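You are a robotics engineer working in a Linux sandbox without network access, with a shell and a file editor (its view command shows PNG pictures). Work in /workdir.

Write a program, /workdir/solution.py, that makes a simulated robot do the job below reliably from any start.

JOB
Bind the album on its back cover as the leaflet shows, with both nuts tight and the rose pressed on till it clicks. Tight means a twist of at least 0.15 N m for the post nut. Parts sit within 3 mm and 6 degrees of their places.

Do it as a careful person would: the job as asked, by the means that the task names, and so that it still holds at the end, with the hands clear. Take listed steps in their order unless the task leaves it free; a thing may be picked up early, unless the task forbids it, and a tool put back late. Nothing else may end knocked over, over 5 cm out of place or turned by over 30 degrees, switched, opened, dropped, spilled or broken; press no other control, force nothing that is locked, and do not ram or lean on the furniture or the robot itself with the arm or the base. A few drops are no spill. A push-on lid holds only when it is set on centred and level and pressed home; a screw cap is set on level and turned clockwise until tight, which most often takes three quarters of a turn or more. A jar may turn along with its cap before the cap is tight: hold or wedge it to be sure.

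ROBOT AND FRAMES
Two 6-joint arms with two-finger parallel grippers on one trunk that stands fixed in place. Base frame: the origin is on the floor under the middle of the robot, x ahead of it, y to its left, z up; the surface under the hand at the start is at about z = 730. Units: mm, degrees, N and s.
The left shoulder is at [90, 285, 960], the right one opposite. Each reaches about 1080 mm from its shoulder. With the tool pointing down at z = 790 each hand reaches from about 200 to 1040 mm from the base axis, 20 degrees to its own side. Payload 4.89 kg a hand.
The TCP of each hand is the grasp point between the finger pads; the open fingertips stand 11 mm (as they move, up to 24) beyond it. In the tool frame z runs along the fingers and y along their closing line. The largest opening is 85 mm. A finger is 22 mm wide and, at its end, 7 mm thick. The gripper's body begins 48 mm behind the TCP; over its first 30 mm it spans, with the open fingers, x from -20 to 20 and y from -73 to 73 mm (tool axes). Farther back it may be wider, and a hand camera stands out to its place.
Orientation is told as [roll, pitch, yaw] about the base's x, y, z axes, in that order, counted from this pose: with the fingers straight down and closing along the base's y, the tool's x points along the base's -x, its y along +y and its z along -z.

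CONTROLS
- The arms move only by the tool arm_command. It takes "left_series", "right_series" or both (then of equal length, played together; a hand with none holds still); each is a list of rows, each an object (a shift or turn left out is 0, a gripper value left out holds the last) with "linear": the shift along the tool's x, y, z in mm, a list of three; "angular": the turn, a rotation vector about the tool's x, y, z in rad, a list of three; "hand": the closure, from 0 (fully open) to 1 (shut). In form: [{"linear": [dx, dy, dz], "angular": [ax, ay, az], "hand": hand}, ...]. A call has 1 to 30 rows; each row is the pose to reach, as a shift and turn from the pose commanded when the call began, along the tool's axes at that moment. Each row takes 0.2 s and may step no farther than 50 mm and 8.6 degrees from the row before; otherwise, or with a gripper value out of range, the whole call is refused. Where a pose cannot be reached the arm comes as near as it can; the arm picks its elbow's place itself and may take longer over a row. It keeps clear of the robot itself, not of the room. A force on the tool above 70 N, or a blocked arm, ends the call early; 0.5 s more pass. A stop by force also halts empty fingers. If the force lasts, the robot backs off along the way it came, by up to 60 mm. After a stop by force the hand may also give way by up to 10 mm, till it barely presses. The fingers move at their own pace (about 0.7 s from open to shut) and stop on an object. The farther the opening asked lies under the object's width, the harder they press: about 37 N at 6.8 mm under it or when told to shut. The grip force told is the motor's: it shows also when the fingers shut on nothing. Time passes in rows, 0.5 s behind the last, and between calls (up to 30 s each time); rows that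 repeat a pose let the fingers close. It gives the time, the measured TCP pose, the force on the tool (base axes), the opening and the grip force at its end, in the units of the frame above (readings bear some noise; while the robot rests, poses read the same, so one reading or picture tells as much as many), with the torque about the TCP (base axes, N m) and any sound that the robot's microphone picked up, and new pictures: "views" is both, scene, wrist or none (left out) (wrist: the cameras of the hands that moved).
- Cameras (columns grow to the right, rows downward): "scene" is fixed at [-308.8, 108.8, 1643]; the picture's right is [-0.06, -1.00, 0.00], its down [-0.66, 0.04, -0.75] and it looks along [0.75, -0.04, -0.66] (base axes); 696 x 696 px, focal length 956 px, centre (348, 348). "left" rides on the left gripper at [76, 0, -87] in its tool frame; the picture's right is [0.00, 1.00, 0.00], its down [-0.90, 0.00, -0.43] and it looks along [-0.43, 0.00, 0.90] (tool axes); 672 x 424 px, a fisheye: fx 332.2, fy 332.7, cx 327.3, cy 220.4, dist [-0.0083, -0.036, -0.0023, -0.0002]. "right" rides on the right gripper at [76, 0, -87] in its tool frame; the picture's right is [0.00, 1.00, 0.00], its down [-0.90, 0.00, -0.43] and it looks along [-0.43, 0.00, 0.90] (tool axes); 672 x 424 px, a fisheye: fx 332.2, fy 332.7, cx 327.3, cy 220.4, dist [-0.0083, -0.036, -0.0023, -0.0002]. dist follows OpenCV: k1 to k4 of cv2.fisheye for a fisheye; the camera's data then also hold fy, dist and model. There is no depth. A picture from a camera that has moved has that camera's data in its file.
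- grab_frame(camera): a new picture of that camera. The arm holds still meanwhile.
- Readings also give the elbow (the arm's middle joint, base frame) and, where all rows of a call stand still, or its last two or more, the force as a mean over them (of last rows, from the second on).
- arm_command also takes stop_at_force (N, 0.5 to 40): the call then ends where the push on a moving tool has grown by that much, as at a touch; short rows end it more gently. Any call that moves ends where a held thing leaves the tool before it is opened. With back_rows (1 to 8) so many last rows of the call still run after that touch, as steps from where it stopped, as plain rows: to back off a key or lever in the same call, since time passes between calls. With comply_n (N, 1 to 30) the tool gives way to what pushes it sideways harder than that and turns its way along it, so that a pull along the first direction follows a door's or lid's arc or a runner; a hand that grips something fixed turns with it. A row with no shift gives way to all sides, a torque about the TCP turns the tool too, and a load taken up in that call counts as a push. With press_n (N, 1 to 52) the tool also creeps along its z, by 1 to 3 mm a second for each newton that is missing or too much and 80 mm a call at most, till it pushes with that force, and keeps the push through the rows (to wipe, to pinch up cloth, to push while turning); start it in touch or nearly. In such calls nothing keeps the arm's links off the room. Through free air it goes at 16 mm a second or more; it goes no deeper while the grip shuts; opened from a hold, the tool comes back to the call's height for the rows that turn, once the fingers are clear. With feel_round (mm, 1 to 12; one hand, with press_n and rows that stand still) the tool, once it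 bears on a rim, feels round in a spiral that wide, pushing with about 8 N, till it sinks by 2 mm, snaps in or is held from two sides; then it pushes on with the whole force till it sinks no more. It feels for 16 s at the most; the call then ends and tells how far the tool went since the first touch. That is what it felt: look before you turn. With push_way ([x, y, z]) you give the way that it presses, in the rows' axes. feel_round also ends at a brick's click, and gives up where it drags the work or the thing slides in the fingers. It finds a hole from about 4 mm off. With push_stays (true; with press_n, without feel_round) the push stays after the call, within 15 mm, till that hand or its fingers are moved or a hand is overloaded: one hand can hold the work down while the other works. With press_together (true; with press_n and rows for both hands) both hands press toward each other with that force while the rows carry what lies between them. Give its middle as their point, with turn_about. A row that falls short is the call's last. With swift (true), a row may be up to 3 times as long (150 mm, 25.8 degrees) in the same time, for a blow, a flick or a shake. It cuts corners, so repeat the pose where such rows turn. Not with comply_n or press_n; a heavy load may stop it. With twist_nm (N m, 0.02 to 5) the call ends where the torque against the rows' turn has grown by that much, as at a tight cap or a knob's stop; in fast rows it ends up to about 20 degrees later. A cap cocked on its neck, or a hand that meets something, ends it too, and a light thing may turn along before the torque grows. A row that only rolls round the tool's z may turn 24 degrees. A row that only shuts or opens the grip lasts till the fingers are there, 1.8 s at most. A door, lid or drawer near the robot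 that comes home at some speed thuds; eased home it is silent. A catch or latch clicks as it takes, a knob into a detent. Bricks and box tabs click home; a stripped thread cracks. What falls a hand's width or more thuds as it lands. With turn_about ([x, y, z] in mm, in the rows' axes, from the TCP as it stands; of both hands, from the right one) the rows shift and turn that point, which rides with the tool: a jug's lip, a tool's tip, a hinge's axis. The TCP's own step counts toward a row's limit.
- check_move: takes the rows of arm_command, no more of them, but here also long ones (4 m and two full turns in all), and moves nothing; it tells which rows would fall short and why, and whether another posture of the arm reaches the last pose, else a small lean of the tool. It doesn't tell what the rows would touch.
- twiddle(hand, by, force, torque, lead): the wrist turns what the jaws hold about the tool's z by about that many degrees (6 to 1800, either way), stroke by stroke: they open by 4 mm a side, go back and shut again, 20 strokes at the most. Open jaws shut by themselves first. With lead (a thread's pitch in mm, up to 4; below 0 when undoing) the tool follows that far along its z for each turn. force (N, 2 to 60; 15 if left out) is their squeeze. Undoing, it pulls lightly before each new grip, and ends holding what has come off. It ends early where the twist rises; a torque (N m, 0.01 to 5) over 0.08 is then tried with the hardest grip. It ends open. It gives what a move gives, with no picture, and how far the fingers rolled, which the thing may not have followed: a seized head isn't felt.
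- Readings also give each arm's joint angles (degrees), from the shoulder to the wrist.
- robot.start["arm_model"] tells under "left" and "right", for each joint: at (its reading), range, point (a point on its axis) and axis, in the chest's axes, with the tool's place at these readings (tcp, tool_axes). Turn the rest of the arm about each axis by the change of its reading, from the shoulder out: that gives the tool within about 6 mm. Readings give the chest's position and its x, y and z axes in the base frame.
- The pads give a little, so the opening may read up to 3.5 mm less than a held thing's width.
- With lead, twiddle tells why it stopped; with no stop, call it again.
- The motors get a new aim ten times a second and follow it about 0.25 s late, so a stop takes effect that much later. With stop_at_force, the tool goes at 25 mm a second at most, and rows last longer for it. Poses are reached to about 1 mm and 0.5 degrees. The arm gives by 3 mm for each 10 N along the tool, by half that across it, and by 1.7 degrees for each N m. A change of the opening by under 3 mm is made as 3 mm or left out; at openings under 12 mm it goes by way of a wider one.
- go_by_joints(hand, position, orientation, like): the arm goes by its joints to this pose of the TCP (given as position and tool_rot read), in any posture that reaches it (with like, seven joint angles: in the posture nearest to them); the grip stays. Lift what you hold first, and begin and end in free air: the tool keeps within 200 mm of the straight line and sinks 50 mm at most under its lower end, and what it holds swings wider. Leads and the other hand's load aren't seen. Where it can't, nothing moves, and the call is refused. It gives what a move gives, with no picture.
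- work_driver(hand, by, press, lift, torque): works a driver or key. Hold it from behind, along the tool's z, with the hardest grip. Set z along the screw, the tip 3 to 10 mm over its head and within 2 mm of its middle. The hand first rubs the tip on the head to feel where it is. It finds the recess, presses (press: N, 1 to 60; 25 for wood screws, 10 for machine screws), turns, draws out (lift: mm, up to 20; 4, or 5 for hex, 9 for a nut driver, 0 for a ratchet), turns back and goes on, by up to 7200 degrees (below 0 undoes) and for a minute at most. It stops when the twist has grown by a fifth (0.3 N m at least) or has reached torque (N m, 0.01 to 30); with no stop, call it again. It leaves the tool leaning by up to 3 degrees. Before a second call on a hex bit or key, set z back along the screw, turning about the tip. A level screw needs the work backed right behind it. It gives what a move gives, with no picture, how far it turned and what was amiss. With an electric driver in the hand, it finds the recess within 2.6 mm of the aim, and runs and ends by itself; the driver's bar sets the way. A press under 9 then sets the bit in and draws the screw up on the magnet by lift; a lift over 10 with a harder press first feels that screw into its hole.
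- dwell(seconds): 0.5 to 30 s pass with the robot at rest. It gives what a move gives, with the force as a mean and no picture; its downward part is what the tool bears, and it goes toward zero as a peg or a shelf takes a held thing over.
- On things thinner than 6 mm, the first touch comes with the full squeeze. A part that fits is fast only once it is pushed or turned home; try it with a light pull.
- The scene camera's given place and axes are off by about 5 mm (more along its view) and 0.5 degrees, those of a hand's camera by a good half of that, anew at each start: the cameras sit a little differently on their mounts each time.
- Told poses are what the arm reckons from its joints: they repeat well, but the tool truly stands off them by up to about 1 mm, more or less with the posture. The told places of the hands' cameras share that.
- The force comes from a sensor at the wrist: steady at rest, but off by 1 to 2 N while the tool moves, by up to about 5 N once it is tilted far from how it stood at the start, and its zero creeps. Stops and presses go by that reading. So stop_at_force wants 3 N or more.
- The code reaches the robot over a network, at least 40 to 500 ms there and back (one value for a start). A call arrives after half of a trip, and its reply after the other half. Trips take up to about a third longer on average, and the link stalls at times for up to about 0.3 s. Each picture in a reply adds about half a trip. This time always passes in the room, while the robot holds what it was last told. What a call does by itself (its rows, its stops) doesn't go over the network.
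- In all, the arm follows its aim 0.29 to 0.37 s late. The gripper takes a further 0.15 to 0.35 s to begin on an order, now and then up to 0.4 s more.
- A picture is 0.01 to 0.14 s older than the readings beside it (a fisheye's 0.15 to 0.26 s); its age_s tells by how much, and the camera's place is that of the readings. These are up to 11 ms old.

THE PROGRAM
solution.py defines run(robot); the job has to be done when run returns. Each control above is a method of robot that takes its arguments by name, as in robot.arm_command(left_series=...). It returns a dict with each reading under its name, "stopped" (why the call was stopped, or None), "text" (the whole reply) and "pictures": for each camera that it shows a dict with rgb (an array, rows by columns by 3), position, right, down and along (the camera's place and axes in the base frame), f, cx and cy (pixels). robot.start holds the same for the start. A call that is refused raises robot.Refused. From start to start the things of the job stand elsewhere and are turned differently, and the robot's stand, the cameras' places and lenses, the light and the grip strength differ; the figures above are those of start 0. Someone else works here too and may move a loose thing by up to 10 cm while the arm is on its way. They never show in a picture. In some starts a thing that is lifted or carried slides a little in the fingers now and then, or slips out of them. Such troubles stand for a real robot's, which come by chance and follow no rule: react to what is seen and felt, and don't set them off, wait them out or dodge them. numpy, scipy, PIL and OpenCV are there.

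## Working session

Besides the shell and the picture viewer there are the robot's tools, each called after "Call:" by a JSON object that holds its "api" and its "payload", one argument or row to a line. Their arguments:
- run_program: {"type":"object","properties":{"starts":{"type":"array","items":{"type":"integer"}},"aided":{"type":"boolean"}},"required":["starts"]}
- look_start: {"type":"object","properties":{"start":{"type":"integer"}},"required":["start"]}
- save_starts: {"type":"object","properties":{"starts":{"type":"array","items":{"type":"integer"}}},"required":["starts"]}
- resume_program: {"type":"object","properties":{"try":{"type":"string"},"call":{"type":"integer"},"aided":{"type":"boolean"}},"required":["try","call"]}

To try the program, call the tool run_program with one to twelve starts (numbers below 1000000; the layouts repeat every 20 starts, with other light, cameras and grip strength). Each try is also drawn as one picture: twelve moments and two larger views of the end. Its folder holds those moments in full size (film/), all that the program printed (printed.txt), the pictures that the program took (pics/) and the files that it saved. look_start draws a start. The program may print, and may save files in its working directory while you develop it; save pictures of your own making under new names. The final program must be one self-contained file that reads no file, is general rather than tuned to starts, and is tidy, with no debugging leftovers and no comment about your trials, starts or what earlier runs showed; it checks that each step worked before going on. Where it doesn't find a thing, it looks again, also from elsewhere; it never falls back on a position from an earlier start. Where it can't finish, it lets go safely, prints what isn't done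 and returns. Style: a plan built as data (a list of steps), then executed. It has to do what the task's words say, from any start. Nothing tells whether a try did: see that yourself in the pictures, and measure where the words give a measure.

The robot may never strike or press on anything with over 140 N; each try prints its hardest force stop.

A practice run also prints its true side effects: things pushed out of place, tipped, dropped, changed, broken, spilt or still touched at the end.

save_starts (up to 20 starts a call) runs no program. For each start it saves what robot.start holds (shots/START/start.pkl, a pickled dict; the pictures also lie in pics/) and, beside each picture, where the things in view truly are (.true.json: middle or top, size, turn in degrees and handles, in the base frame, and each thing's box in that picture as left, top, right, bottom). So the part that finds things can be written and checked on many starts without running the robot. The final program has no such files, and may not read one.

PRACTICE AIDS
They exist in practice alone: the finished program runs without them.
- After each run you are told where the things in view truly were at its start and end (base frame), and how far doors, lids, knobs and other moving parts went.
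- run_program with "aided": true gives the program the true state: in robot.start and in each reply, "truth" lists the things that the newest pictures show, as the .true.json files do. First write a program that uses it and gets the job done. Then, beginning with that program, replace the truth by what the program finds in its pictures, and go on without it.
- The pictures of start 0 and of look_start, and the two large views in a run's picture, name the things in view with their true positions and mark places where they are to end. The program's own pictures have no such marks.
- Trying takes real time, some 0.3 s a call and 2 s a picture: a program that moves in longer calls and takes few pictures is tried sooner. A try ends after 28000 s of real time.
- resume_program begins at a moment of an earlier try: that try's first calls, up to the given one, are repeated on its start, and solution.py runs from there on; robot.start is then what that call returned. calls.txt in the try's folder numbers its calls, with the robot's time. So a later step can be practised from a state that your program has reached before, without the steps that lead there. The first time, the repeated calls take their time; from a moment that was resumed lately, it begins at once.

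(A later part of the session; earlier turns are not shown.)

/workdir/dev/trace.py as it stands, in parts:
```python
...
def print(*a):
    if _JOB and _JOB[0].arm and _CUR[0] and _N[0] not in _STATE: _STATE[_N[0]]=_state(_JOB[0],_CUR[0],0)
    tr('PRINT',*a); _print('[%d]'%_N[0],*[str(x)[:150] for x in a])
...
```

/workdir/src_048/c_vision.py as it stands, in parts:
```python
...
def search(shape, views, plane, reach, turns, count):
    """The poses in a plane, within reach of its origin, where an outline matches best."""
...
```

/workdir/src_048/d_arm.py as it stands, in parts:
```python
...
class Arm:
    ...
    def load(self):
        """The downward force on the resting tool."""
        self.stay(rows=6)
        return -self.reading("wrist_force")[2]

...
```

View /workdir/v/a.png

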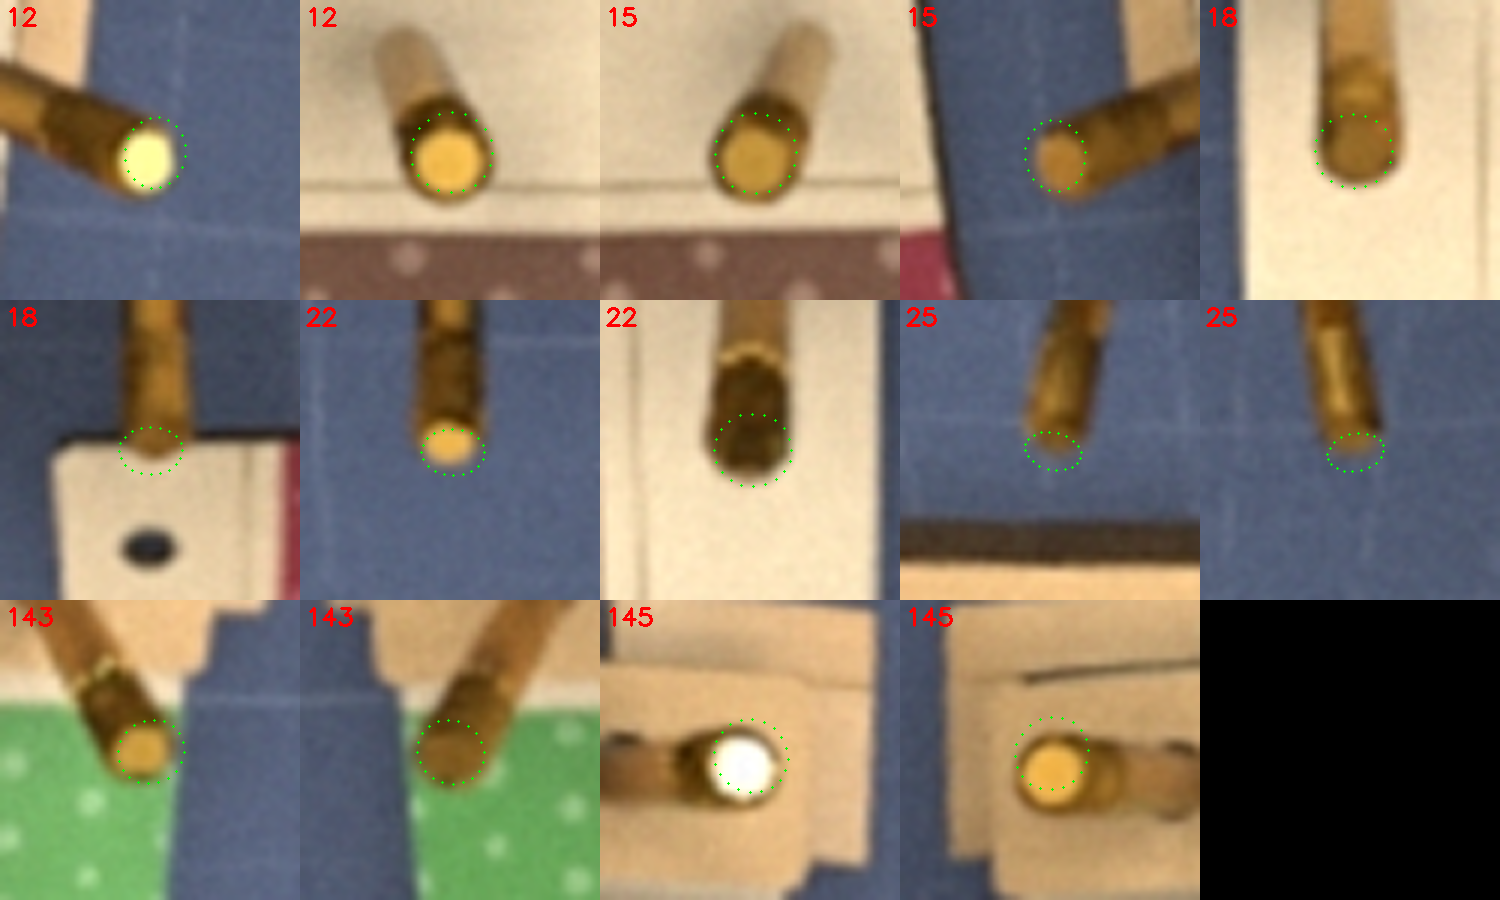

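```bash
cd /workdir && cat > /tmp/a.py <<'E'
import re,glob
tot=0;n=0
for f in sorted(glob.glob('runs/*/trace.txt')):
    L=open(f).read().split('\n'); part=None; seq=[]
    if int(f[5:8])<13: continue
    for l in L:
        m=re.search(r'CHOOSE (.*?) (left|right)',l)
        if m or 'DONE' in l or 'PRINT' in l or 'spine' in l or 'felt' in l:
            if part and seq and part not in('nut','rose'):
                tot+=1
                on=[s for s in seq if s[2]<(66 if part=='spacer' else 58)]
                if len(on)>2: n+=1; print(f[5:-10],part,' '.join('(%.1f %.1f %.0f t%.0f s%.2f)'%(s[0],s[1],s[2],s[4],s[6]) for s in seq)[:330])
            seq=[]
            if m: part=m[1]
        h=re.search(r'hold .* s(\S+) w .* at \((\S+) (\S+) (\S+)\|(\S+) (\S+) (\S+)\)',l)
        if h:
            v=[float(x) for x in h.groups()]; v=v[1:]+v[:1]
            if part=='spacer': v[0]+=57
            if abs(v[0])<15 and abs(v[1])<15: seq.append(v)
print(n,tot)
E
./py /tmp/a.py
cat > /tmp/b.py <<'E'
import json,glob,numpy as np
for run in sorted(glob.glob('runs/04[89]_*')):
    fs=sorted([f for f in glob.glob(f'{run}/pics/*.json') if 'true' not in f and 'scene' not in f],key=lambda f:int(f.split('/')[-1].split('_')[0]))
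    ps=[np.array(json.load(open(f))['position']) for f in fs]
    out=[];i=0
    while i<len(ps):
        j=i
        while j+1<len(ps) and np.linalg.norm(ps[j+1][:2]-ps[i][:2])<22: j+=1
        z=[p[2] for p in ps[i:j+1]]
        if len(z)>3 and 915<z[0]<926 and z[-1]<903: out.append((fs[i].split('/')[-1][:3],[round(v) for v in z]))
        i=j+1
    print(run[5:],out)
E
./py /tmp/b.py
```

```text
013_start44 green page (0.2 -0.3 69 t-0 s0.85) (-0.6 0.1 54 t-0 s0.78) (-0.5 -0.2 39 t11 s0.84) (-0.0 0.3 2 t0 s0.65)
013_start45 green page (0.1 -0.7 69 t-0 s0.45) (-0.2 0.2 54 t2 s0.55) (-1.1 0.5 40 t10 s0.85) (0.1 -0.7 2 t0 s0.85)
013_start45 yellow page (0.1 -0.3 69 t0 s0.84) (-0.7 -0.6 54 t0 s0.75) (-0.5 -0.4 41 t10 s0.65) (0.0 0.4 14 t-0 s0.62)
013_start45 pink page (0.0 0.5 68 t0 s0.45) (0.2 0.2 56 t0 s0.60) (-0.6 0.4 38 t13 s0.65) (-0.4 -0.1 25 t0 s0.68)
013_start45 blue page (0.7 0.7 67 t-0 s0.62) (-0.4 0.6 54 t0 s0.87) (-0.5 0.3 39 t9 s0.65) (-0.4 -0.9 36 t3 s0.83)
013_start46 spacer (-0.1 -0.6 77 t-0 s0.81) (-0.3 0.5 61 t0 s0.84) (0.2 -1.4 37 t0 s0.85) (-0.1 0.7 36 t0 s0.80)
013_start46 spacer (-0.2 0.7 75 t0 s0.82) (0.5 -0.3 61 t1 s0.82) (0.2 -0.5 56 t-0 s0.76) (-0.1 -0.1 47 t-0 s0.78)
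013_start47 spacer (0.3 -0.4 76 t0 s0.79) (0.4 0.7 61 t0 s0.82) (0.2 0.8 58 t0 s0.86) (-0.3 -0.5 24 t-1 s0.69)
013_start48 spacer (0.7 -0.7 76 t-0 s0.86) (0.2 0.3 61 t-0 s0.84) (0.3 0.2 57 t0 s0.84) (0.3 0.4 46 t0 s0.79)
013_start49 pink page (-0.7 -0.0 69 t0 s0.55) (0.2 0.0 55 t-0 s0.45) (-0.4 0.2 45 t5 s0.52) (0.6 -0.1 25 t2 s0.65)
013_start50 spacer (0.5 0.9 76 t-0 s0.84) (0.7 -0.6 61 t0 s0.88) (0.5 -0.5 56 t-0 s0.84) (0.9 0.3 34 t0 s0.74)
015_start51 yellow page (0.1 -0.8 69 t0 s0.81) (0.5 0.2 54 t-0 s0.75) (0.4 0.0 45 t6 s0.55) (-0.1 0.1 14 t0 s0.68)
015_start54 spacer (0.4 0.6 76 t-0 s0.80) (0.1 0.2 61 t0 s0.87) (-0.5 -0.8 36 t0 s0.66) (-0.5 1.2 35 t1 s0.60)
015_start55 yellow page (0.8 1.9 70 t-3 s0.59) (-5.0 0.3 55 t3 s0.59) (-0.3 0.1 65 t4 s0.71) (-1.0 0.4 54 t1 s0.73) (-0.4 -0.2 45 t4 s0.65) (0.3 0.6 14 t-0 s0.68)
015_start55 pink page (-0.2 -0.1 68 t1 s0.55) (0.8 -1.2 54 t-2 s0.68) (0.8 0.6 28 t4 s0.47) (0.1 0.3 26 t-1 s0.64)
015_start55 spacer (-0.2 -0.3 77 t-0 s0.85) (0.1 -0.2 61 t1 s0.89) (0.1 0.2 56 t0 s0.85) (0.3 -0.4 57 t-0 s0.85) (0.2 0.1 33 t0 s0.75)
015_start56 yellow page (-0.3 0.3 70 t-0 s0.88) (0.5 -0.2 55 t0 s0.83) (-5.3 -0.5 16 t2 s0.52) (4.0 0.2 16 t1 s0.65) (1.6 -1.0 17 t-6 s0.53) (-0.0 0.8 16 t1 s0.64)
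015_start56 spacer (0.4 0.3 77 t-0 s0.82) (-0.1 -0.3 62 t0 s0.90) (-0.1 -1.1 37 t-2 s0.71) (-0.2 0.8 38 t2 s0.71) (0.2 -0.8 38 t-2 s0.70) (-0.5 1.2 37 t2 s0.49) (0.5 -2.0 39 t-1 s0.38) (0.5 1.5 38 t0 s0.70)
015_start56 spacer (-0.3 0.7 77 t0 s0.82) (0.2 0.1 61 t-0 s0.93) (-0.1 -0.3 56 t-0 s0.83) (-0.2 0.6 35 t-0 s0.77)
015_start57 yellow page (-0.3 0.1 70 t0 s0.83) (0.0 -0.3 55 t-3 s0.68) (-0.5 -0.6 47 t4 s0.65) (0.1 0.3 13 t0 s0.54)
015_start57 spacer (0.2 -0.5 77 t-1 s0.82) (0.4 0.5 61 t2 s0.85) (0.4 0.7 57 t1 s0.88) (-0.6 0.1 23 t-0 s0.69)
015_start59 yellow page (-0.2 -0.5 69 t0 s0.65) (-0.6 -0.2 55 t0 s0.80) (-1.1 -0.3 40 t10 s0.65) (-0.0 0.6 14 t0 s0.62)
015_start61 pink page (-0.1 -0.8 70 t-4 s0.55) (-0.1 1.3 54 t4 s0.45) (-0.5 0.6 65 t4 s0.91) (0.1 0.5 54 t0 s0.50) (-0.1 -0.1 25 t0 s0.72)
015_start63 pink page (0.1 -0.8 70 t0 s0.82) (-0.5 -0.2 54 t0 s0.86) (-0.7 0.1 41 t10 s0.68) (0.1 0.1 26 t-3 s0.57)
015_start63 spacer (-0.5 0.7 76 t0 s0.81) (-0.7 -0.2 61 t-0 s0.89) (-0.1 -1.3 37 t0 s0.71) (0.1 -0.1 39 t0 s0.67) (-0.0 -0.3 39 t1 s0.73) (0.1 -0.0 38 t-1 s0.71) (0.1 -0.0 38 t1 s0.69) (0.1 0.1 37 t0 s0.76)
015_start63 spacer (-0.4 -0.4 76 t0 s0.82) (0.2 -0.0 61 t0 s0.82) (-0.2 -1.2 37 t-0 s0.73) (-0.2 0.1 37 t-2 s0.73) (0.3 0.3 37 t1 s0.76) (0.2 0.1 36 t-0 s0.77) (0.2 -0.4 37 t1 s0.85) (0.2 0.5 36 t-1 s0.74)
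015_start63 spacer (-0.7 0.6 77 t0 s0.85) (-0.6 0.0 61 t-0 s0.97) (-0.7 -0.5 56 t-0 s0.89) (0.4 -0.4 47 t0 s0.87)
022_start60 yellow page (-0.0 -0.5 69 t-0 s0.68) (-0.3 -0.2 54 t-0 s0.77) (-0.8 0.2 39 t11 s0.58) (-0.2 -0.3 14 t0 s0.60)
022_start64 pink page (-0.1 0.6 69 t-0 s0.70) (-0.3 -0.1 54 t0 s0.72) (-0.1 -0.1 44 t7 s0.45) (-0.2 -0.0 25 t2 s0.63)
022_start66 green page (0.3 -0.1 70 t-0 s0.92) (-0.0 -0.2 54 t0 s0.72) (-1.3 -0.1 37 t14 s0.86) (-0.6 -0.3 3 t0 s0.76)
022_start66 pink page (0.2 1.3 70 t0 s0.72) (0.2 -1.1 54 t-0 s0.45) (-0.6 -0.3 41 t10 s0.77) (0.6 -0.2 27 t6 s0.81)
022_start66 spacer (-0.2 -0.1 78 t0 s0.82) (0.6 -0.1 61 t0 s0.88) (0.5 -0.1 56 t-0 s0.82) (0.0 -0.8 47 t0 s0.80)
022_start69 green page (-0.0 0.1 69 t-0 s0.86) (-0.4 -0.4 54 t-0 s0.80) (0.8 0.9 43 t4 s0.65) (-0.2 -0.5 2 t0 s0.84)
022_start69 spacer (0.5 0.1 77 t-0 s0.88) (0.3 0.7 60 t-0 s0.92) (0.5 -0.0 55 t0 s0.77) (-0.6 -0.2 12 t-0 s0.80)
022_start72 blue page (0.8 0.3 71 t-0 s0.78) (-0.1 0.4 55 t7 s0.53) (-0.4 0.2 67 t1 s0.90) (-0.1 0.2 54 t-0 s0.92) (-0.2 0.3 43 t6 s0.92) (-0.2 -0.6 36 t1 s0.91)
022_start73 spacer (0.2 -0.1 77 t-1 s0.80) (0.3 -0.3 60 t1 s0.86) (0.2 -0.0 57 t1 s0.84) (-0.2 -0.4 34 t-1 s0.72)
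022_start77 green page (-3.2 4.2 79 t28 s0.62) (0.0 -0.1 69 t0 s0.62) (-1.1 0.3 54 t-0 s0.68) (-0.5 0.0 38 t10 s0.66) (-0.3 0.5 3 t-0 s0.71)
022_start77 spacer (-0.4 -0.1 76 t-0 s0.88) (0.2 0.1 61 t1 s0.88) (-0.2 -0.2 56 t-0 s0.88) (-0.1 -0.2 56 t-0 s0.88) (0.5 0.2 46 t0 s0.76)
022_start79 blue page (0.1 0.4 70 t-0 s0.58) (-0.6 -0.1 54 t-0 s0.72) (-0.9 0.6 39 t9 s0.82) (-0.5 0.1 37 t0 s0.81)
022_start81 green page (-0.0 0.1 71 t-3 s0.70) (-0.5 -0.4 53 t3 s0.84) (-1.0 0.6 34 t16 s0.86) (0.1 -0.2 3 t0 s0.73)
022_start81 blue page (0.2 0.5 68 t0 s0.85) (0.4 0.2 53 t-0 s0.75) (-0.2 0.0 39 t10 s0.83) (0.4 -0.2 36 t1 s0.83)
024_start10 green page (-0.2 0.4 74 t0 s0.93) (0.2 0.4 69 t-0 s0.87) (-0.8 -0.8 54 t-0 s0.73) (-1.4 -0.4 37 t14 s0.80) (0.5 0.4 3 t-0 s0.76)
024_start14 green page (0.5 0.9 69 t0 s0.72) (-0.6 -0.1 55 t-0 s0.75) (0.0 -0.1 43 t6 s0.84) (-0.4 -0.4 2 t0 s0.77)
024_start3 green page (-0.1 1.1 69 t-0 s0.87) (0.2 0.3 55 t-1 s0.75) (0.3 -0.2 43 t3 s0.81) (-0.2 -0.1 2 t-0 s0.81)
024_start3 green page (0.4 0.4 74 t0 s0.72) (-0.5 -0.0 70 t-0 s0.72) (-0.5 0.1 54 t-0 s0.69) (-0.7 0.5 39 t11 s0.78) (0.3 -0.0 2 t0 s0.77)
024_start7 green page (0.1 0.1 74 t0 s0.87) (0.6 -0.1 70 t-0 s0.64) (-0.0 0.2 55 t0 s0.86) (-1.1 -0.2 38 t13 s0.84) (-0.1 0.3 2 t0 s0.71)
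024_start7 green page (0.9 1.7 73 t0 s0.45) (-0.2 -0.2 69 t0 s0.65) (-0.5 0.1 55 t6 s0.65) (0.5 0.2 68 t0 s0.62) (-0.3 0.2 54 t0 s0.72) (-0.3 0.5 42 t8 s0.84) (0.2 -0.1 2 t0 s0.75)
024_start7 green page (-0.1 -0.6 74 t0 s0.45) (0.4 0.3 69 t0 s0.50) (-0.6 0.4 54 t-0 s0.77) (-0.6 0.0 37 t13 s0.84) (-0.0 -0.8 2 t0 s0.79)
024_start8 green page (0.5 0.5 74 t0 s0.77) (0.5 0.0 69 t-0 s0.90) (-0.1 -0.3 55 t7 s0.65) (0.3 0.6 68 t0 s0.45) (-0.3 -0.0 54 t-0 s0.45) (-1.2 -0.6 40 t11 s0.90) (-0.1 0.6 3 t0 s0.81)
025_start2 spacer (-0.0 -0.4 76 t0 s0.89) (0.2 -0.8 61 t0 s0.99) (0.0 -0.8 58 t0 s0.88) (-0.5 0.5 58 t-0 s0.93) (0.2 0.4 13 t1 s0.80)
025_start2 yellow page (-0.1 1.4 69 t0 s0.75) (0.1 -0.4 54 t6 s0.55) (0.4 -0.0 68 t-0 s0.45) (0.5 -0.1 55 t-0 s0.58) (-0.3 0.3 14 t1 s0.60)
025_start2 spacer (-0.1 0.1 76 t0 s0.81) (-0.2 0.5 61 t-1 s0.85) (-0.7 -0.0 32 t-0 s0.72) (0.5 -0.0 32 t0 s0.66) (-0.6 -0.3 32 t0 s0.74) (0.5 -0.2 33 t1 s0.70) (0.3 0.9 32 t-1 s0.73) (-0.2 -0.1 31 t-1 s0.75)
025_start2 spacer (-0.5 -0.6 76 t1 s0.81) (0.1 -0.6 61 t-0 s0.89) (-0.6 -0.1 32 t-0 s0.77) (0.2 0.1 32 t0 s0.65) (-0.2 0.3 32 t0 s0.72) (-0.1 0.2 32 t-1 s0.73) (-0.4 -0.1 32 t0 s0.69) (-0.1 -0.5 32 t-0 s0.73)
025_start2 spacer (0.2 0.1 77 t1 s0.79) (-0.1 -0.5 60 t-1 s0.87) (0.0 0.4 32 t0 s0.79) (-0.3 -0.1 32 t-0 s0.81) (0.2 -0.1 32 t-0 s0.76) (0.0 -0.2 32 t0 s0.73) (-0.1 0.0 32 t-0 s0.74) (-0.2 -0.1 32 t-0 s0.71)
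025_start2 spacer (-0.4 -0.3 75 t2 s0.80) (-0.1 -0.1 61 t-1 s0.84) (-0.5 0.3 32 t-0 s0.78) (0.4 -0.0 32 t0 s0.69) (-0.2 -0.7 32 t-1 s0.79) (0.1 0.4 32 t1 s0.67) (-0.5 -0.4 32 t-1 s0.81) (0.4 0.2 33 t1 s0.68)
025_start2 spacer (0.4 -0.0 76 t-1 s0.81) (0.1 0.7 61 t1 s0.85) (-0.3 0.3 32 t0 s0.80) (-0.4 -0.6 32 t-1 s0.84) (-0.6 0.5 32 t1 s0.74) (0.4 -0.0 32 t-0 s0.78) (0.1 -0.2 32 t-0 s0.78) (0.1 0.0 32 t0 s0.77)
025_start7 green page (-0.1 -0.5 69 t-0 s0.84) (-0.7 -0.1 54 t7 s0.96) (0.2 0.2 68 t0 s0.99) (-0.1 -0.2 53 t-0 s0.89) (-0.1 -0.6 2 t0 s0.84)
025_start7 yellow page (-0.7 -0.1 70 t-0 s0.75) (-0.2 -0.1 54 t-0 s0.81) (-0.3 0.2 36 t14 s0.81) (-0.5 -0.3 14 t0 s0.72)
025_start7 spacer (-0.2 0.4 76 t-0 s0.81) (-0.4 -0.8 61 t0 s0.89) (-0.6 -0.9 56 t-0 s0.79) (0.1 0.7 56 t0 s0.84) (0.1 -0.4 24 t-0 s0.76)
025_start7 spacer (0.5 0.6 77 t0 s0.82) (-0.1 -0.1 61 t-0 s0.89) (-0.0 -0.6 57 t1 s0.82) (-0.4 -0.8 35 t1 s0.76)
025_start7 blue page (-0.5 1.7 70 t-0 s0.78) (0.0 0.1 54 t4 s0.48) (-0.1 -0.5 68 t-0 s0.62) (-0.3 -0.5 54 t0 s0.68) (-0.9 -0.0 40 t10 s0.85) (-0.0 -0.0 36 t0 s0.81)
028_start102 spacer (0.5 -0.9 77 t0 s0.85) (0.5 0.8 59 t1 s0.86) (-0.0 1.1 58 t-0 s0.88) (-0.4 0.3 12 t1 s0.75)
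028_start102 spacer (0.0 -0.1 75 t0 s0.84) (-0.5 0.2 60 t-1 s0.90) (-0.8 0.1 56 t-1 s0.84) (0.5 -0.8 47 t0 s0.83)
029_start10 green page (0.0 -0.1 69 t0 s0.94) (-0.5 -0.4 54 t1 s0.70) (1.4 2.9 37 t3 s0.62) (-3.2 -2.2 30 t21 s0.86) (-0.2 -0.2 2 t-0 s0.75)
029_start10 blue page (0.7 -0.4 68 t0 s0.96) (0.1 0.5 54 t0 s0.82) (-0.3 0.8 41 t9 s0.68) (-0.6 -0.6 37 t-0 s0.72)
029_start14 spacer (-0.5 0.2 76 t-0 s0.86) (-0.0 -0.7 62 t-0 s0.91) (0.1 -1.6 59 t-0 s0.85) (0.6 0.6 59 t0 s0.94) (-0.2 0.1 59 t-0 s0.80) (-0.3 0.9 59 t1 s0.99) (-0.6 1.4 57 t0 s0.85) (-0.1 -0.6 13 t0 s0.71)
029_start16 green page (0.6 1.3 69 t0 s0.45) (-0.4 -0.0 54 t6 s0.45) (0.1 0.0 68 t-0 s0.72) (-0.0 0.0 54 t0 s0.75) (-0.0 0.0 3 t0 s0.75)
029_start16 blue page (-7.8 -1.3 79 t17 s0.65) (0.2 -0.2 69 t-0 s0.45) (0.1 -0.2 54 t0 s0.83) (-0.9 0.6 39 t11 s0.80) (0.3 0.1 37 t0 s0.84)
029_start16 spacer (-0.0 -0.8 77 t0 s0.82) (0.6 0.2 61 t0 s0.91) (0.5 -0.1 57 t0 s0.82) (-0.0 -0.7 47 t0 s0.80)
029_start2 spacer (0.3 -0.5 77 t0 s0.89) (-0.2 0.1 61 t-0 s0.98) (-0.4 -0.1 56 t-1 s0.88) (-0.1 -0.1 13 t0 s0.82)
029_start2 yellow page (0.6 0.2 68 t0 s0.72) (0.0 -0.6 54 t1 s0.79) (-0.3 -0.6 39 t12 s0.82) (-0.2 -0.5 14 t0 s0.76)
029_start2 spacer (0.5 -0.6 77 t1 s0.83) (0.0 0.3 61 t-1 s0.89) (-0.2 -0.4 43 t-0 s0.76) (-0.2 0.1 43 t-0 s0.79) (-0.0 0.1 43 t1 s0.73) (-0.0 0.3 43 t0 s0.74) (-0.4 -0.5 43 t-0 s0.77) (-0.2 1.4 42 t1 s0.65)
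029_start2 spacer (-0.1 -0.2 76 t-0 s0.81) (0.4 0.3 61 t1 s0.78) (-0.2 0.7 43 t-1 s0.75) (-0.6 -0.3 43 t0 s0.70) (0.4 0.4 43 t0 s0.71) (-0.2 -0.4 43 t-0 s0.78) (-0.2 0.2 43 t1 s0.70) (0.5 1.0 42 t0 s0.72)
029_start2 spacer (-0.5 -0.2 76 t0 s0.83) (-0.3 -0.5 61 t-0 s0.84) (-0.4 -0.6 44 t-0 s0.78) (-0.0 0.6 43 t0 s0.76) (0.0 -0.2 43 t0 s0.73) (-0.5 0.5 43 t0 s0.77) (-0.0 -0.4 43 t2 s0.78) (0.2 0.4 42 t1 s0.80)
029_start2 spacer (0.3 -0.0 76 t0 s0.81) (0.6 0.0 60 t-0 s0.90) (0.8 -0.1 56 t-1 s0.87) (-0.3 0.1 43 t0 s0.77) (-0.2 0.1 43 t-0 s0.77) (-0.2 -0.4 42 t1 s0.81) (0.5 0.2 42 t-0 s0.76) (0.0 0.7 41 t-0 s0.83)
029_start2 spacer (1.0 0.4 76 t0 s0.81) (0.3 -0.4 61 t-0 s0.98) (-0.2 0.2 42 t-1 s0.81) (0.3 -0.4 41 t0 s0.77) (-0.0 0.3 41 t-0 s0.83) (-0.1 -0.1 41 t0 s0.82) (-0.2 0.3 41 t1 s0.77) (0.3 0.9 41 t0 s0.78)
029_start7 green page (0.3 0.3 69 t0 s0.84) (-0.2 -0.4 55 t4 s0.58) (-0.3 0.0 67 t3 s0.45) (0.1 -0.0 54 t-0 s0.57) (-0.4 0.0 3 t0 s0.74)
029_start7 spacer (0.2 -0.0 75 t-0 s0.91) (0.0 -0.4 61 t0 s0.98) (-0.1 -0.8 57 t1 s0.89) (0.1 0.9 12 t-0 s0.71)
029_start7 blue page (0.1 -0.7 70 t-0 s0.62) (-0.3 0.2 54 t0 s0.78) (-0.6 0.5 43 t8 s0.68) (-0.4 0.2 37 t0 s0.45)
029_start8 yellow page (-0.4 -0.2 70 t-0 s0.90) (-0.5 -0.5 54 t-0 s0.90) (-1.8 0.0 33 t17 s0.79) (0.4 -0.8 14 t0 s0.72)
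029_start8 spacer (0.5 -0.9 76 t0 s0.84) (0.1 0.4 60 t-0 s0.87) (0.4 -0.3 55 t0 s0.77) (0.3 -0.3 35 t0 s0.74)
030_start0 green page (0.0 0.4 69 t-0 s0.68) (-0.1 -0.0 54 t-0 s0.83) (0.3 -0.3 45 t4 s0.45) (-0.8 -0.1 43 t6 s0.62) (0.1 0.1 3 t0 s0.73)
030_start0 spacer (0.1 0.3 77 t0 s0.90) (0.4 -0.9 61 t1 s1.00) (0.5 -1.7 58 t0 s0.92) (0.1 -0.6 60 t-1 s0.90) (0.2 0.9 59 t0 s0.99) (0.3 1.0 57 t1 s0.94) (0.4 -0.1 13 t-1 s0.73)
030_start0 pink page (-0.2 0.2 69 t-0 s0.45) (-0.3 0.1 54 t3 s0.73) (0.7 -0.0 67 t-0 s0.70) (-0.5 -0.2 54 t0 s0.81) (-1.2 -0.0 37 t14 s0.68) (-0.2 0.3 25 t0 s0.58)
030_start0 spacer (0.2 0.5 77 t0 s0.89) (0.1 0.7 61 t-0 s0.96) (0.5 -0.7 56 t0 s0.84) (-0.5 -0.8 47 t-1 s0.85)
030_start10 spacer (0.0 0.0 77 t-0 s0.91) (-0.1 -0.4 60 t0 s0.88) (0.3 -2.4 62 t0 s0.75) (0.1 1.0 61 t-1 s0.85) (-0.8 1.9 58 t-0 s0.88) (0.2 -2.1 60 t0 s0.80) (-0.4 -0.3 60 t0 s0.70) (0.1 2.1 57 t-1 s0.92)
030_start10 yellow page (0.6 0.6 70 t0 s0.65) (-0.4 0.9 57 t3 s0.45) (-0.8 -0.6 66 t2 s0.85) (0.3 0.1 54 t0 s0.62) (0.4 -0.2 14 t0 s0.55)
030_start10 pink page (-3.2 -0.1 67 t-1 s0.68) (-0.6 -0.1 54 t0 s0.63) (2.1 2.6 31 t3 s0.62) (1.2 -0.5 32 t5 s0.48) (1.9 -0.6 30 t-1 s0.55) (-0.4 -1.9 27 t4 s0.50) (0.1 -0.3 26 t5 s0.62)
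030_start10 spacer (-0.1 -1.1 75 t-0 s0.84) (-0.2 -0.1 69 t0 s0.84) (0.0 0.2 75 t-0 s0.80) (-0.4 0.5 69 t0 s0.84) (-0.2 -0.3 75 t0 s0.82) (-0.2 0.9 68 t1 s0.84) (-0.3 0.9 75 t1 s0.80) (0.9 0.7 69 t-2 s0.83) (-0.5 0.9 74 t0 s0.79) (1.2 0.4 68 t-0 s0.84) (1.0 0.2 75 t0 s0.82) (1.3 -0.3 68 t-0 s0.84) (0.6 -0.7 75 t0 s0.82) (0.3 -1.2 68 t-0 s0.84) (0.
030_start10 spacer (-0.2 -0.1 76 t-0 s0.82) (-0.2 0.5 61 t-0 s0.89) (-0.2 0.6 56 t0 s0.83) (-0.5 -0.1 56 t0 s0.80) (-0.2 0.2 56 t-0 s0.82) (0.0 0.0 56 t0 s0.79) (0.0 -0.1 56 t-0 s0.79) (0.2 0.3 56 t0 s0.80)
030_start10 spacer (0.1 0.1 77 t-0 s0.83) (-0.0 0.3 61 t-0 s0.84) (-0.2 0.0 56 t0 s0.82) (-0.0 0.4 56 t-0 s0.82) (-0.2 0.2 55 t0 s0.73) (0.2 0.1 56 t-0 s0.82) (-0.1 -0.4 56 t0 s0.81) (0.1 0.0 56 t-0 s0.79)
030_start10 spacer (0.2 -0.8 76 t0 s0.83) (0.2 -0.0 61 t-0 s0.89) (-0.1 0.1 56 t-0 s0.80) (-0.2 -0.3 34 t0 s0.75)
030_start14 spacer (0.2 -0.0 77 t0 s0.80) (-0.1 -0.5 61 t-0 s0.88) (-0.3 -0.2 56 t-1 s0.76) (0.7 0.3 56 t1 s0.79) (-0.1 -0.2 23 t-0 s0.76)
030_start14 spacer (0.3 0.4 76 t1 s0.89) (0.3 0.8 61 t-0 s0.93) (0.0 -0.6 56 t-1 s0.82) (0.1 0.1 46 t-0 s0.77)
030_start2 yellow page (0.2 0.3 69 t0 s0.68) (-0.4 0.1 54 t6 s0.45) (0.3 -0.7 68 t-0 s0.45) (0.4 0.7 54 t0 s0.48) (0.2 -0.1 14 t2 s0.74)
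030_start5 pink page (0.3 -0.0 69 t-0 s0.85) (-0.3 -0.2 55 t0 s0.82) (-1.1 -0.3 36 t15 s0.48) (-0.0 0.2 25 t1 s0.58)
030_start7 green page (0.1 -0.3 68 t0 s0.45) (-0.1 0.1 54 t0 s0.68) (-1.3 -0.1 38 t13 s0.82) (-0.7 -0.4 3 t0 s0.73)
030_start7 spacer (-0.1 0.1 76 t-0 s0.88) (-0.1 -0.1 61 t0 s0.96) (-0.0 -0.2 57 t0 s0.84) (-0.3 -0.5 57 t1 s0.89) (0.4 0.3 57 t-0 s0.89) (-0.4 0.7 13 t0 s0.64)
030_start7 blue page (-0.7 -0.8 69 t0 s0.75) (-0.7 0.4 54 t8 s0.68) (0.3 0.2 68 t-0 s0.45) (-0.2 0.5 54 t0 s0.59) (-0.2 -0.2 37 t1 s0.86)
031_start1 green page (0.1 -0.6 69 t-0 s0.60) (-0.2 0.1 54 t0 s0.62) (-1.1 0.8 35 t15 s0.84) (-0.1 -0.4 3 t0 s0.72)
031_start1 spacer (-0.8 -0.1 77 t-0 s0.81) (0.0 0.0 61 t-0 s0.89) (0.2 0.0 57 t0 s0.87) (-0.0 0.3 23 t1 s0.73)
031_start1 blue page (0.8 -0.0 68 t0 s0.65) (-0.8 -0.6 55 t8 s0.85) (0.0 0.2 68 t-0 s0.88) (-0.1 0.6 59 t3 s0.78) (-0.5 -0.2 68 t-0 s0.65) (-0.4 0.5 61 t1 s0.91) (-0.4 0.1 67 t-0 s0.82) (0.5 -0.1 61 t0 s0.88) (0.8 -0.3 67 t-0 s0.62) (-0.7 -0.8 61 t1 s0.88) (0.2 -1.3 68 t-0 s0.88) (0.7 1.0 61 t0 s0.78) (0.0 0.8 68 t-0 s0.78) (0.5 -0.8 53 t-0 s0.78) (
031_start13 green page (0.1 0.4 69 t0 s0.69) (-0.9 -0.4 54 t-0 s0.68) (-0.9 -0.2 41 t10 s0.91) (0.4 -0.5 2 t-0 s0.84)
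031_start13 spacer (0.5 1.5 76 t-0 s0.86) (-0.4 -1.3 64 t0 s0.84) (-0.3 1.2 72 t-0 s0.90) (-0.4 -0.0 62 t-0 s0.93) (-0.1 -0.4 13 t-0 s0.71)
031_start13 spacer (0.4 -0.3 76 t-1 s0.81) (-0.2 -0.3 68 t0 s0.84) (0.5 0.1 75 t-0 s0.81) (-0.4 -0.1 62 t0 s0.85) (-0.0 -0.6 57 t0 s0.85) (0.2 0.3 56 t0 s0.80) (-0.6 0.1 57 t0 s0.87) (0.5 0.9 56 t0 s0.79) (-0.2 -1.1 23 t0 s0.72)
031_start13 blue page (0.1 1.4 69 t-0 s0.85) (0.2 -0.5 55 t6 s0.72) (-0.2 0.4 68 t-0 s0.78) (-0.4 0.5 58 t4 s0.82) (0.2 -0.2 68 t-0 s0.75) (-0.8 0.3 61 t1 s0.88) (-0.5 0.4 68 t-0 s0.90) (0.9 0.1 53 t-0 s0.80) (0.5 0.5 48 t1 s0.85) (0.4 0.3 48 t1 s0.86) (-0.1 0.5 48 t1 s0.85) (0.5 0.1 48 t2 s0.86) (-0.2 -0.7 48 t2 s0.85) (0.2 0.6 47 t2 s0.84) (0.6 0.4
031_start13 spacer (-0.2 0.2 77 t-0 s0.81) (0.1 0.3 68 t-0 s0.88) (0.0 -0.1 75 t0 s0.93) (-0.2 0.3 61 t0 s0.85) (-0.3 0.2 56 t0 s0.82) (-0.2 0.1 56 t0 s0.83) (-0.2 0.3 56 t-0 s0.83) (0.6 0.1 45 t-0 s0.76)
031_start6 spacer (0.4 0.3 76 t2 s0.82) (0.5 -0.1 61 t-0 s0.82) (0.4 0.1 56 t-0 s0.83) (-0.1 -0.1 56 t0 s0.83) (-0.7 -0.1 57 t-0 s0.83) (0.3 0.2 56 t-0 s0.83) (0.3 0.3 57 t-1 s0.84) (-0.3 0.1 57 t0 s0.82) (0.2 0.5 56 t1 s0.83) (-0.6 -0.2 22 t0 s0.79)
031_start6 pink page (0.3 0.7 70 t-0 s0.45) (-0.2 0.2 54 t0 s0.45) (0.2 -0.1 45 t3 s0.62) (-0.1 0.1 47 t2 s0.50) (-0.3 -0.0 47 t1 s0.60) (0.2 0.2 25 t2 s0.62)
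031_start6 blue page (0.9 -0.6 69 t-0 s0.78) (-0.1 -0.0 54 t7 s0.82) (-0.8 -0.3 68 t-0 s0.85) (0.6 -0.1 54 t-0 s0.75) (0.4 0.1 46 t4 s0.82) (-0.3 0.0 39 t11 s0.87) (-0.6 0.2 40 t11 s0.86) (0.6 0.6 39 t3 s0.83)
032_start0 yellow page (-1.3 -0.3 69 t-0 s0.81) (0.5 0.2 55 t0 s0.75) (0.4 -0.5 39 t8 s0.55) (-0.3 0.1 14 t2 s0.45)
032_start0 spacer (-0.2 0.5 76 t-0 s0.81) (-0.1 0.2 61 t0 s0.89) (-0.3 0.6 56 t0 s0.77) (0.4 -0.1 23 t-0 s0.76)
032_start0 spacer (-0.2 -0.0 75 t0 s0.82) (0.1 -0.2 60 t-0 s0.87) (0.0 -0.5 57 t-0 s0.78) (0.1 -0.5 56 t1 s0.77) (-1.1 1.1 57 t-1 s0.80) (0.6 0.3 56 t0 s0.82) (0.4 -0.8 56 t0 s0.78) (-0.9 0.6 34 t0 s0.75)
032_start0 blue page (0.5 0.2 68 t-0 s0.95) (0.6 -0.1 54 t0 s0.58) (0.0 0.6 40 t8 s0.70) (-0.9 -0.0 39 t10 s0.85) (-1.2 0.5 40 t10 s0.84)
032_start0 blue page (0.1 -0.5 69 t0 s0.88) (0.2 0.1 54 t1 s0.91) (-0.5 -0.3 39 t11 s0.80) (0.0 0.3 36 t1 s0.92)
032_start0 spacer (-0.7 0.2 74 t-1 s0.88) (0.4 -0.8 61 t-0 s0.93) (0.1 -0.7 56 t-0 s0.84) (0.3 0.4 46 t0 s0.73)
032_start12 yellow page (-0.9 -0.9 68 t-1 s0.84) (0.5 -0.1 54 t0 s0.82) (-0.6 0.4 41 t9 s0.80) (-0.0 0.7 14 t0 s0.73)
032_start12 blue page (0.8 -0.7 70 t-0 s0.78) (0.4 0.3 54 t0 s0.78) (-0.8 0.5 39 t10 s0.80) (-0.2 0.3 36 t1 s0.81)
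032_start15 spacer (0.4 -0.1 76 t0 s0.88) (-0.5 0.3 61 t-1 s0.88) (-0.7 -0.1 56 t0 s0.82) (-0.7 0.4 12 t-1 s0.73)
032_start15 spacer (0.4 -0.4 76 t-0 s0.82) (0.1 -0.4 61 t0 s0.90) (0.1 -0.3 57 t-0 s0.83) (-0.4 0.8 56 t0 s0.84) (-0.2 -0.3 36 t-0 s0.83)
032_start15 blue page (0.4 -0.7 69 t0 s0.90) (0.2 -0.0 54 t-0 s0.45) (-0.5 -0.1 39 t11 s0.83) (-0.4 -0.0 37 t-0 s0.83)
032_start17 spacer (-0.1 -0.1 76 t1 s0.81) (-0.0 -0.6 61 t-0 s0.88) (-0.2 -0.8 57 t0 s0.79) (0.1 -0.9 13 t-1 s0.77)
032_start17 yellow page (0.0 -0.0 69 t-0 s0.78) (-1.2 -0.8 54 t1 s0.82) (-1.2 -0.7 38 t12 s0.82) (0.4 0.9 14 t0 s0.73)
032_start17 spacer (0.4 -0.5 76 t-0 s0.80) (0.1 -0.2 61 t0 s0.84) (-0.2 -0.3 56 t1 s0.74) (-0.2 -0.3 36 t-0 s0.73)
032_start17 spacer (-0.1 0.5 76 t-1 s0.85) (-0.1 0.2 61 t0 s0.91) (-0.4 0.4 56 t-0 s0.85) (-0.0 -0.2 56 t-0 s0.82) (-1.1 0.5 55 t-0 s0.85) (1.1 -0.1 57 t0 s0.86) (-0.4 -0.3 56 t-1 s0.87) (-0.0 -0.8 47 t0 s0.81)
032_start18 green page (0.1 0.9 70 t0 s0.65) (-0.5 0.5 54 t3 s0.93) (0.1 -0.1 36 t9 s0.64) (-0.8 0.8 3 t0 s0.76)
032_start18 pink page (0.8 0.0 70 t0 s0.58) (0.1 0.2 54 t-0 s0.58) (-1.3 0.6 39 t14 s0.81) (-0.3 0.4 25 t0 s0.68)
032_start19 spacer (0.2 -0.4 77 t0 s0.91) (-0.0 -0.4 62 t-0 s0.99) (0.1 -0.4 15 t0 s0.87) (0.2 -0.2 14 t-1 s0.82) (-0.6 0.6 14 t1 s0.71)
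032_start19 spacer (-0.2 0.1 76 t-0 s0.83) (0.1 -0.6 61 t0 s0.89) (0.3 -0.1 56 t0 s0.81) (-0.4 -1.3 26 t1 s0.85)
032_start19 blue page (0.5 -0.4 69 t-0 s0.91) (-0.1 -0.1 54 t3 s0.85) (-0.2 0.2 68 t-0 s0.90) (0.7 0.0 54 t0 s0.93) (-0.2 -0.4 36 t1 s0.83)
032_start2 yellow page (-0.6 -0.9 68 t0 s0.91) (0.5 0.2 54 t-0 s0.82) (-0.4 -0.4 39 t10 s0.78) (-0.1 0.2 14 t0 s0.65)
032_start2 spacer (-0.9 -0.3 76 t-0 s0.81) (-0.6 0.2 61 t-0 s0.84) (-0.6 0.5 56 t-0 s0.80) (0.1 0.1 34 t-0 s0.74)
032_start4 spacer (-0.4 -0.2 76 t-0 s0.76) (-0.6 -0.2 62 t-0 s0.80) (-0.5 -0.2 56 t-1 s0.69) (0.1 -1.2 12 t0 s0.82)
032_start4 yellow page (-0.5 1.5 69 t-0 s0.75) (-0.1 -0.3 54 t-0 s0.75) (0.8 0.3 37 t7 s0.62) (-0.3 -1.1 17 t4 s0.52)
032_start5 blue page (0.3 0.1 68 t0 s0.68) (-0.8 -0.2 54 t5 s0.52) (0.3 0.4 68 t-0 s0.82) (-0.1 0.2 54 t-0 s0.85) (0.6 -0.4 37 t1 s0.81)
032_start9 spacer (-0.1 0.8 76 t1 s0.66) (-0.2 -0.7 62 t-2 s0.82) (-0.2 0.4 54 t-1 s0.70) (0.7 -1.1 57 t-0 s0.78) (-0.7 -0.1 59 t-0 s0.74) (0.8 0.5 59 t-2 s0.82) (-0.2 0.7 12 t1 s0.41)
032_start9 spacer (0.4 0.2 76 t-0 s0.80) (-0.3 -0.5 61 t-0 s0.87) (-0.0 -0.3 55 t0 s0.75) (0.1 -1.2 24 t-0 s0.73)
032_start9 spacer (0.4 0.5 75 t-0 s0.88) (-0.5 0.7 61 t-0 s0.97) (0.5 -0.4 56 t-0 s0.85) (-0.5 -0.9 48 t0 s0.83)
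041_start1 spacer (0.1 0.1 76 t-0 s0.90) (0.0 -0.4 60 t0 s0.99) (0.1 -0.6 57 t-0 s0.92) (0.4 0.3 12 t0 s0.79)
041_start1 yellow page (-0.8 0.7 70 t0 s0.84) (-0.2 0.2 54 t0 s0.65) (-0.3 0.0 41 t8 s0.58) (-0.2 0.2 14 t2 s0.52)
041_start1 pink page (-0.5 -0.1 69 t-1 s0.78) (0.7 0.0 54 t0 s0.62) (-0.9 -0.3 41 t10 s0.80) (0.1 0.9 25 t-0 s0.55)
041_start1 blue page (0.3 -0.1 69 t1 s0.62) (-0.4 0.0 54 t8 s0.88) (-0.6 0.2 68 t-0 s0.87) (-0.1 -0.6 53 t0 s0.55) (-0.4 0.2 45 t4 s0.45) (-0.1 0.0 37 t-0 s0.82)
041_start1 spacer (-0.5 0.2 76 t-0 s0.87) (-0.1 0.1 61 t1 s0.98) (-0.1 -0.3 57 t0 s0.87) (0.4 -0.3 47 t-0 s0.83)
041_start10 green page (-0.0 0.3 70 t-0 s0.84) (-0.7 0.1 54 t-0 s0.83) (-0.1 0.9 41 t8 s0.82) (-0.4 -0.8 3 t0 s0.76)
041_start10 spacer (0.3 -0.0 77 t1 s0.99) (-0.4 0.3 61 t-1 s0.98) (-0.5 -0.9 57 t-1 s0.95) (0.4 0.5 13 t-1 s0.72)
041_start10 spacer (-0.2 -0.6 77 t0 s0.82) (0.6 -0.2 61 t-0 s0.88) (0.5 -0.3 55 t0 s0.79) (0.6 -0.7 36 t-0 s0.77)
041_start10 spacer (0.8 -0.6 76 t0 s0.87) (-0.3 -0.5 61 t-0 s0.92) (-0.3 -0.1 56 t0 s0.87) (0.6 0.4 45 t-0 s0.76)
041_start12 green page (0.2 0.7 70 t-0 s0.88) (-0.6 -0.5 54 t-0 s0.91) (-0.8 -0.3 40 t9 s0.81) (0.3 0.2 2 t-0 s0.80)
041_start12 blue page (0.4 -0.3 69 t0 s0.97) (-0.4 0.5 53 t-0 s0.91) (-0.9 -0.0 41 t8 s0.84) (0.9 0.3 37 t3 s0.90)
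041_start12 spacer (0.6 -0.2 77 t-0 s0.90) (-0.5 -0.7 62 t0 s0.97) (-0.5 -0.8 56 t-0 s0.87) (-0.3 0.3 45 t-0 s0.78)
041_start14 spacer (-0.3 0.2 75 t1 s0.87) (0.1 0.2 60 t-1 s0.91) (0.1 0.1 56 t0 s0.80) (0.4 -0.8 46 t0 s0.70)
041_start18 green page (0.3 0.9 69 t0 s0.89) (0.3 0.5 55 t-0 s0.86) (-0.6 -0.2 36 t10 s0.75) (-0.8 -0.0 3 t-0 s0.85)
041_start18 spacer (-0.5 -0.6 76 t-0 s0.81) (0.4 -0.1 67 t-0 s0.87) (-0.2 0.4 75 t0 s0.81) (0.3 -0.1 61 t-0 s0.88) (0.2 0.0 56 t-0 s0.79) (-0.4 0.4 34 t0 s0.77)
041_start3 spacer (-0.2 -0.2 76 t-0 s0.86) (0.2 -0.3 60 t-1 s0.94) (-0.1 -0.6 56 t-1 s0.85) (-0.1 -0.1 11 t1 s0.74)
041_start3 pink page (-0.1 1.1 69 t-0 s0.68) (-0.4 0.0 54 t3 s0.67) (-0.6 0.8 67 t0 s0.79) (0.0 0.0 54 t-0 s0.62) (-0.9 -0.1 40 t10 s0.58) (-0.2 0.3 26 t-0 s0.62)
041_start3 blue page (-0.2 0.6 70 t-0 s0.75) (-0.1 -0.1 54 t0 s0.62) (-0.7 0.4 39 t10 s0.84) (-0.1 0.2 37 t-0 s0.86)
041_start7 spacer (0.7 -0.4 77 t-0 s0.90) (0.1 -0.1 60 t1 s0.88) (-0.1 -0.2 55 t1 s0.78) (1.0 0.1 12 t-0 s0.66)
041_start7 pink page (0.1 0.9 69 t-0 s0.68) (-0.3 -0.1 55 t4 s0.65) (0.4 0.1 67 t0 s0.48) (-0.1 -0.3 55 t0 s0.45) (0.5 -0.2 27 t4 s0.52)
041_start7 blue page (-0.1 -0.3 70 t-0 s0.48) (0.0 -0.0 55 t6 s0.91) (1.0 0.8 62 t0 s0.94) (-0.7 -0.2 54 t7 s0.90) (-0.6 0.1 68 t0 s0.90) (-1.5 -0.8 54 t9 s0.96)
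041_start7 spacer (-0.2 -0.0 76 t-0 s0.87) (-0.1 0.2 61 t-0 s0.96) (-0.4 -0.3 57 t-1 s0.88) (-0.1 0.0 46 t0 s0.73)
041_start8 spacer (-0.6 0.1 76 t0 s0.84) (-0.7 0.5 61 t-0 s0.92) (0.3 -0.1 56 t0 s0.82) (0.5 -0.2 56 t0 s0.84) (-1.2 1.2 57 t0 s0.89) (0.7 -0.8 57 t-1 s0.78) (-0.4 -0.9 57 t0 s0.89) (-0.5 1.6 46 t0 s0.73)
045_start131 green page (0.3 0.8 70 t-0 s0.45) (-1.0 0.2 54 t0 s0.75) (-0.2 -0.4 39 t7 s0.65) (-0.1 0.9 3 t0 s0.55)
045_start131 spacer (-0.4 -0.3 76 t0 s0.82) (-0.5 -0.4 61 t-1 s0.89) (-0.5 -0.3 56 t-0 s0.77) (0.5 -0.0 55 t-0 s0.76) (-0.7 -0.2 34 t-0 s0.79)
045_start132 pink page (0.4 -0.4 70 t0 s0.45) (-0.2 0.5 55 t0 s0.62) (-0.2 1.1 39 t9 s0.58) (-0.4 0.5 25 t2 s0.58)
045_start132 spacer (-0.7 -0.8 75 t-1 s0.79) (0.6 -0.2 61 t0 s0.84) (0.5 0.1 57 t0 s0.82) (0.7 0.4 34 t0 s0.70)
045_start132 blue page (-0.1 -1.3 70 t-0 s0.45) (0.5 0.0 54 t0 s0.58) (-0.0 0.1 39 t8 s0.65) (-1.1 0.4 39 t11 s0.87) (-0.8 1.2 36 t1 s0.79)
166 659
048_start140 [('156', [922, 907, 892, 851]), ('188', [921, 906, 900, 900, 867]), ('307', [922, 907, 892, 875])]
048_start141 [('164', [922, 906, 889, 860]), ('271', [924, 908, 883, 882, 877]), ('366', [922, 906, 902, 891]), ('399', [922, 913, 920, 912, 919, 912, 918, 905, 899])]
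048_start142 [('215', [920, 906, 897, 871])]
048_start143 [('080', [922, 907, 894, 842]), ('129', [921, 906, 901, 856]), ('164', [924, 908, 892, 852]), ('198', [924, 909, 904, 904, 871]), ('248', [921, 907, 896, 868]), ('279', [922, 907, 902, 881]), ('354', [920, 904, 900, 900, 900, 900, 900, 889])]
048_start144 []
048_start145 [('058', [922, 907, 892, 891, 890]), ('219', [921, 905, 900, 900, 900, 879]), ('258', [922, 907, 910, 897, 887, 873])]
048_start146 [('055', [922, 906, 914, 898, 848]), ('095', [922, 904, 900, 856])]
048_start147 [('199', [924, 908, 881, 872])]
048_start148 [('082', [922, 907, 890, 838]), ('282', [920, 904, 900, 881]), ('343', [919, 903, 899, 899, 889])]
048_start149 [('082', [920, 905, 892, 843]), ('116', [920, 904, 899, 898, 855, 854]), ('241', [921, 905, 912, 899, 888, 859]), ('279', [919, 903, 899, 877]), ('363', [920, 904, 900, 890])]
049_start150 [('083', [920, 906, 891, 837]), ('118', [918, 902, 897, 854]), ('242', [920, 906, 915, 905, 910, 904, 910, 896, 870]), ('328', [922, 907, 891, 874])]
049_start151 [('119', [921, 906, 892, 892, 868]), ('219', [922, 909, 890, 880, 872, 874, 876]), ('271', [921, 907, 880, 879, 877, 875, 873, 872, 871, 870, 870, 869, 867, 866, 866, 866]), ('346', [921, 905, 898, 894, 889]), ('419', [923, 909, 883, 881, 881, 878, 877, 876, 875, 874, 874, 873, 871, 869, 869, 868]), ('491', [923, 906, 881, 879, 877, 876, 873, 873, 871, 869, 868, 867, 865]), ('566', [921, 906, 880, 879, 877, 875, 872, 871, 869, 866, 865, 864, 862])]
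049_start152 [('112', [919, 902, 899, 898, 855]), ('152', [924, 906, 892, 855]), ('184', [920, 905, 899, 867]), ('264', [920, 905, 900, 878])]
049_start153 [('238', [921, 906, 914, 901, 871]), ('301', [922, 907, 911, 898, 890, 876])]
049_start154 [('254', [920, 904, 899, 900, 900, 900, 899, 890])]
049_start155 [('080', [920, 906, 912, 898, 847]), ('268', [920, 905, 900, 900, 899, 898, 899, 877]), ('314', [922, 907, 891, 872])]
049_start156 [('112', [920, 906, 901, 900, 900, 855]), ('151', [921, 907, 893, 852]), ('233', [920, 906, 892, 866])]
049_start157 [('151', [921, 907, 892, 852]), ('383', [923, 913, 921, 907, 901])]
049_start158 []
049_start159 []
```

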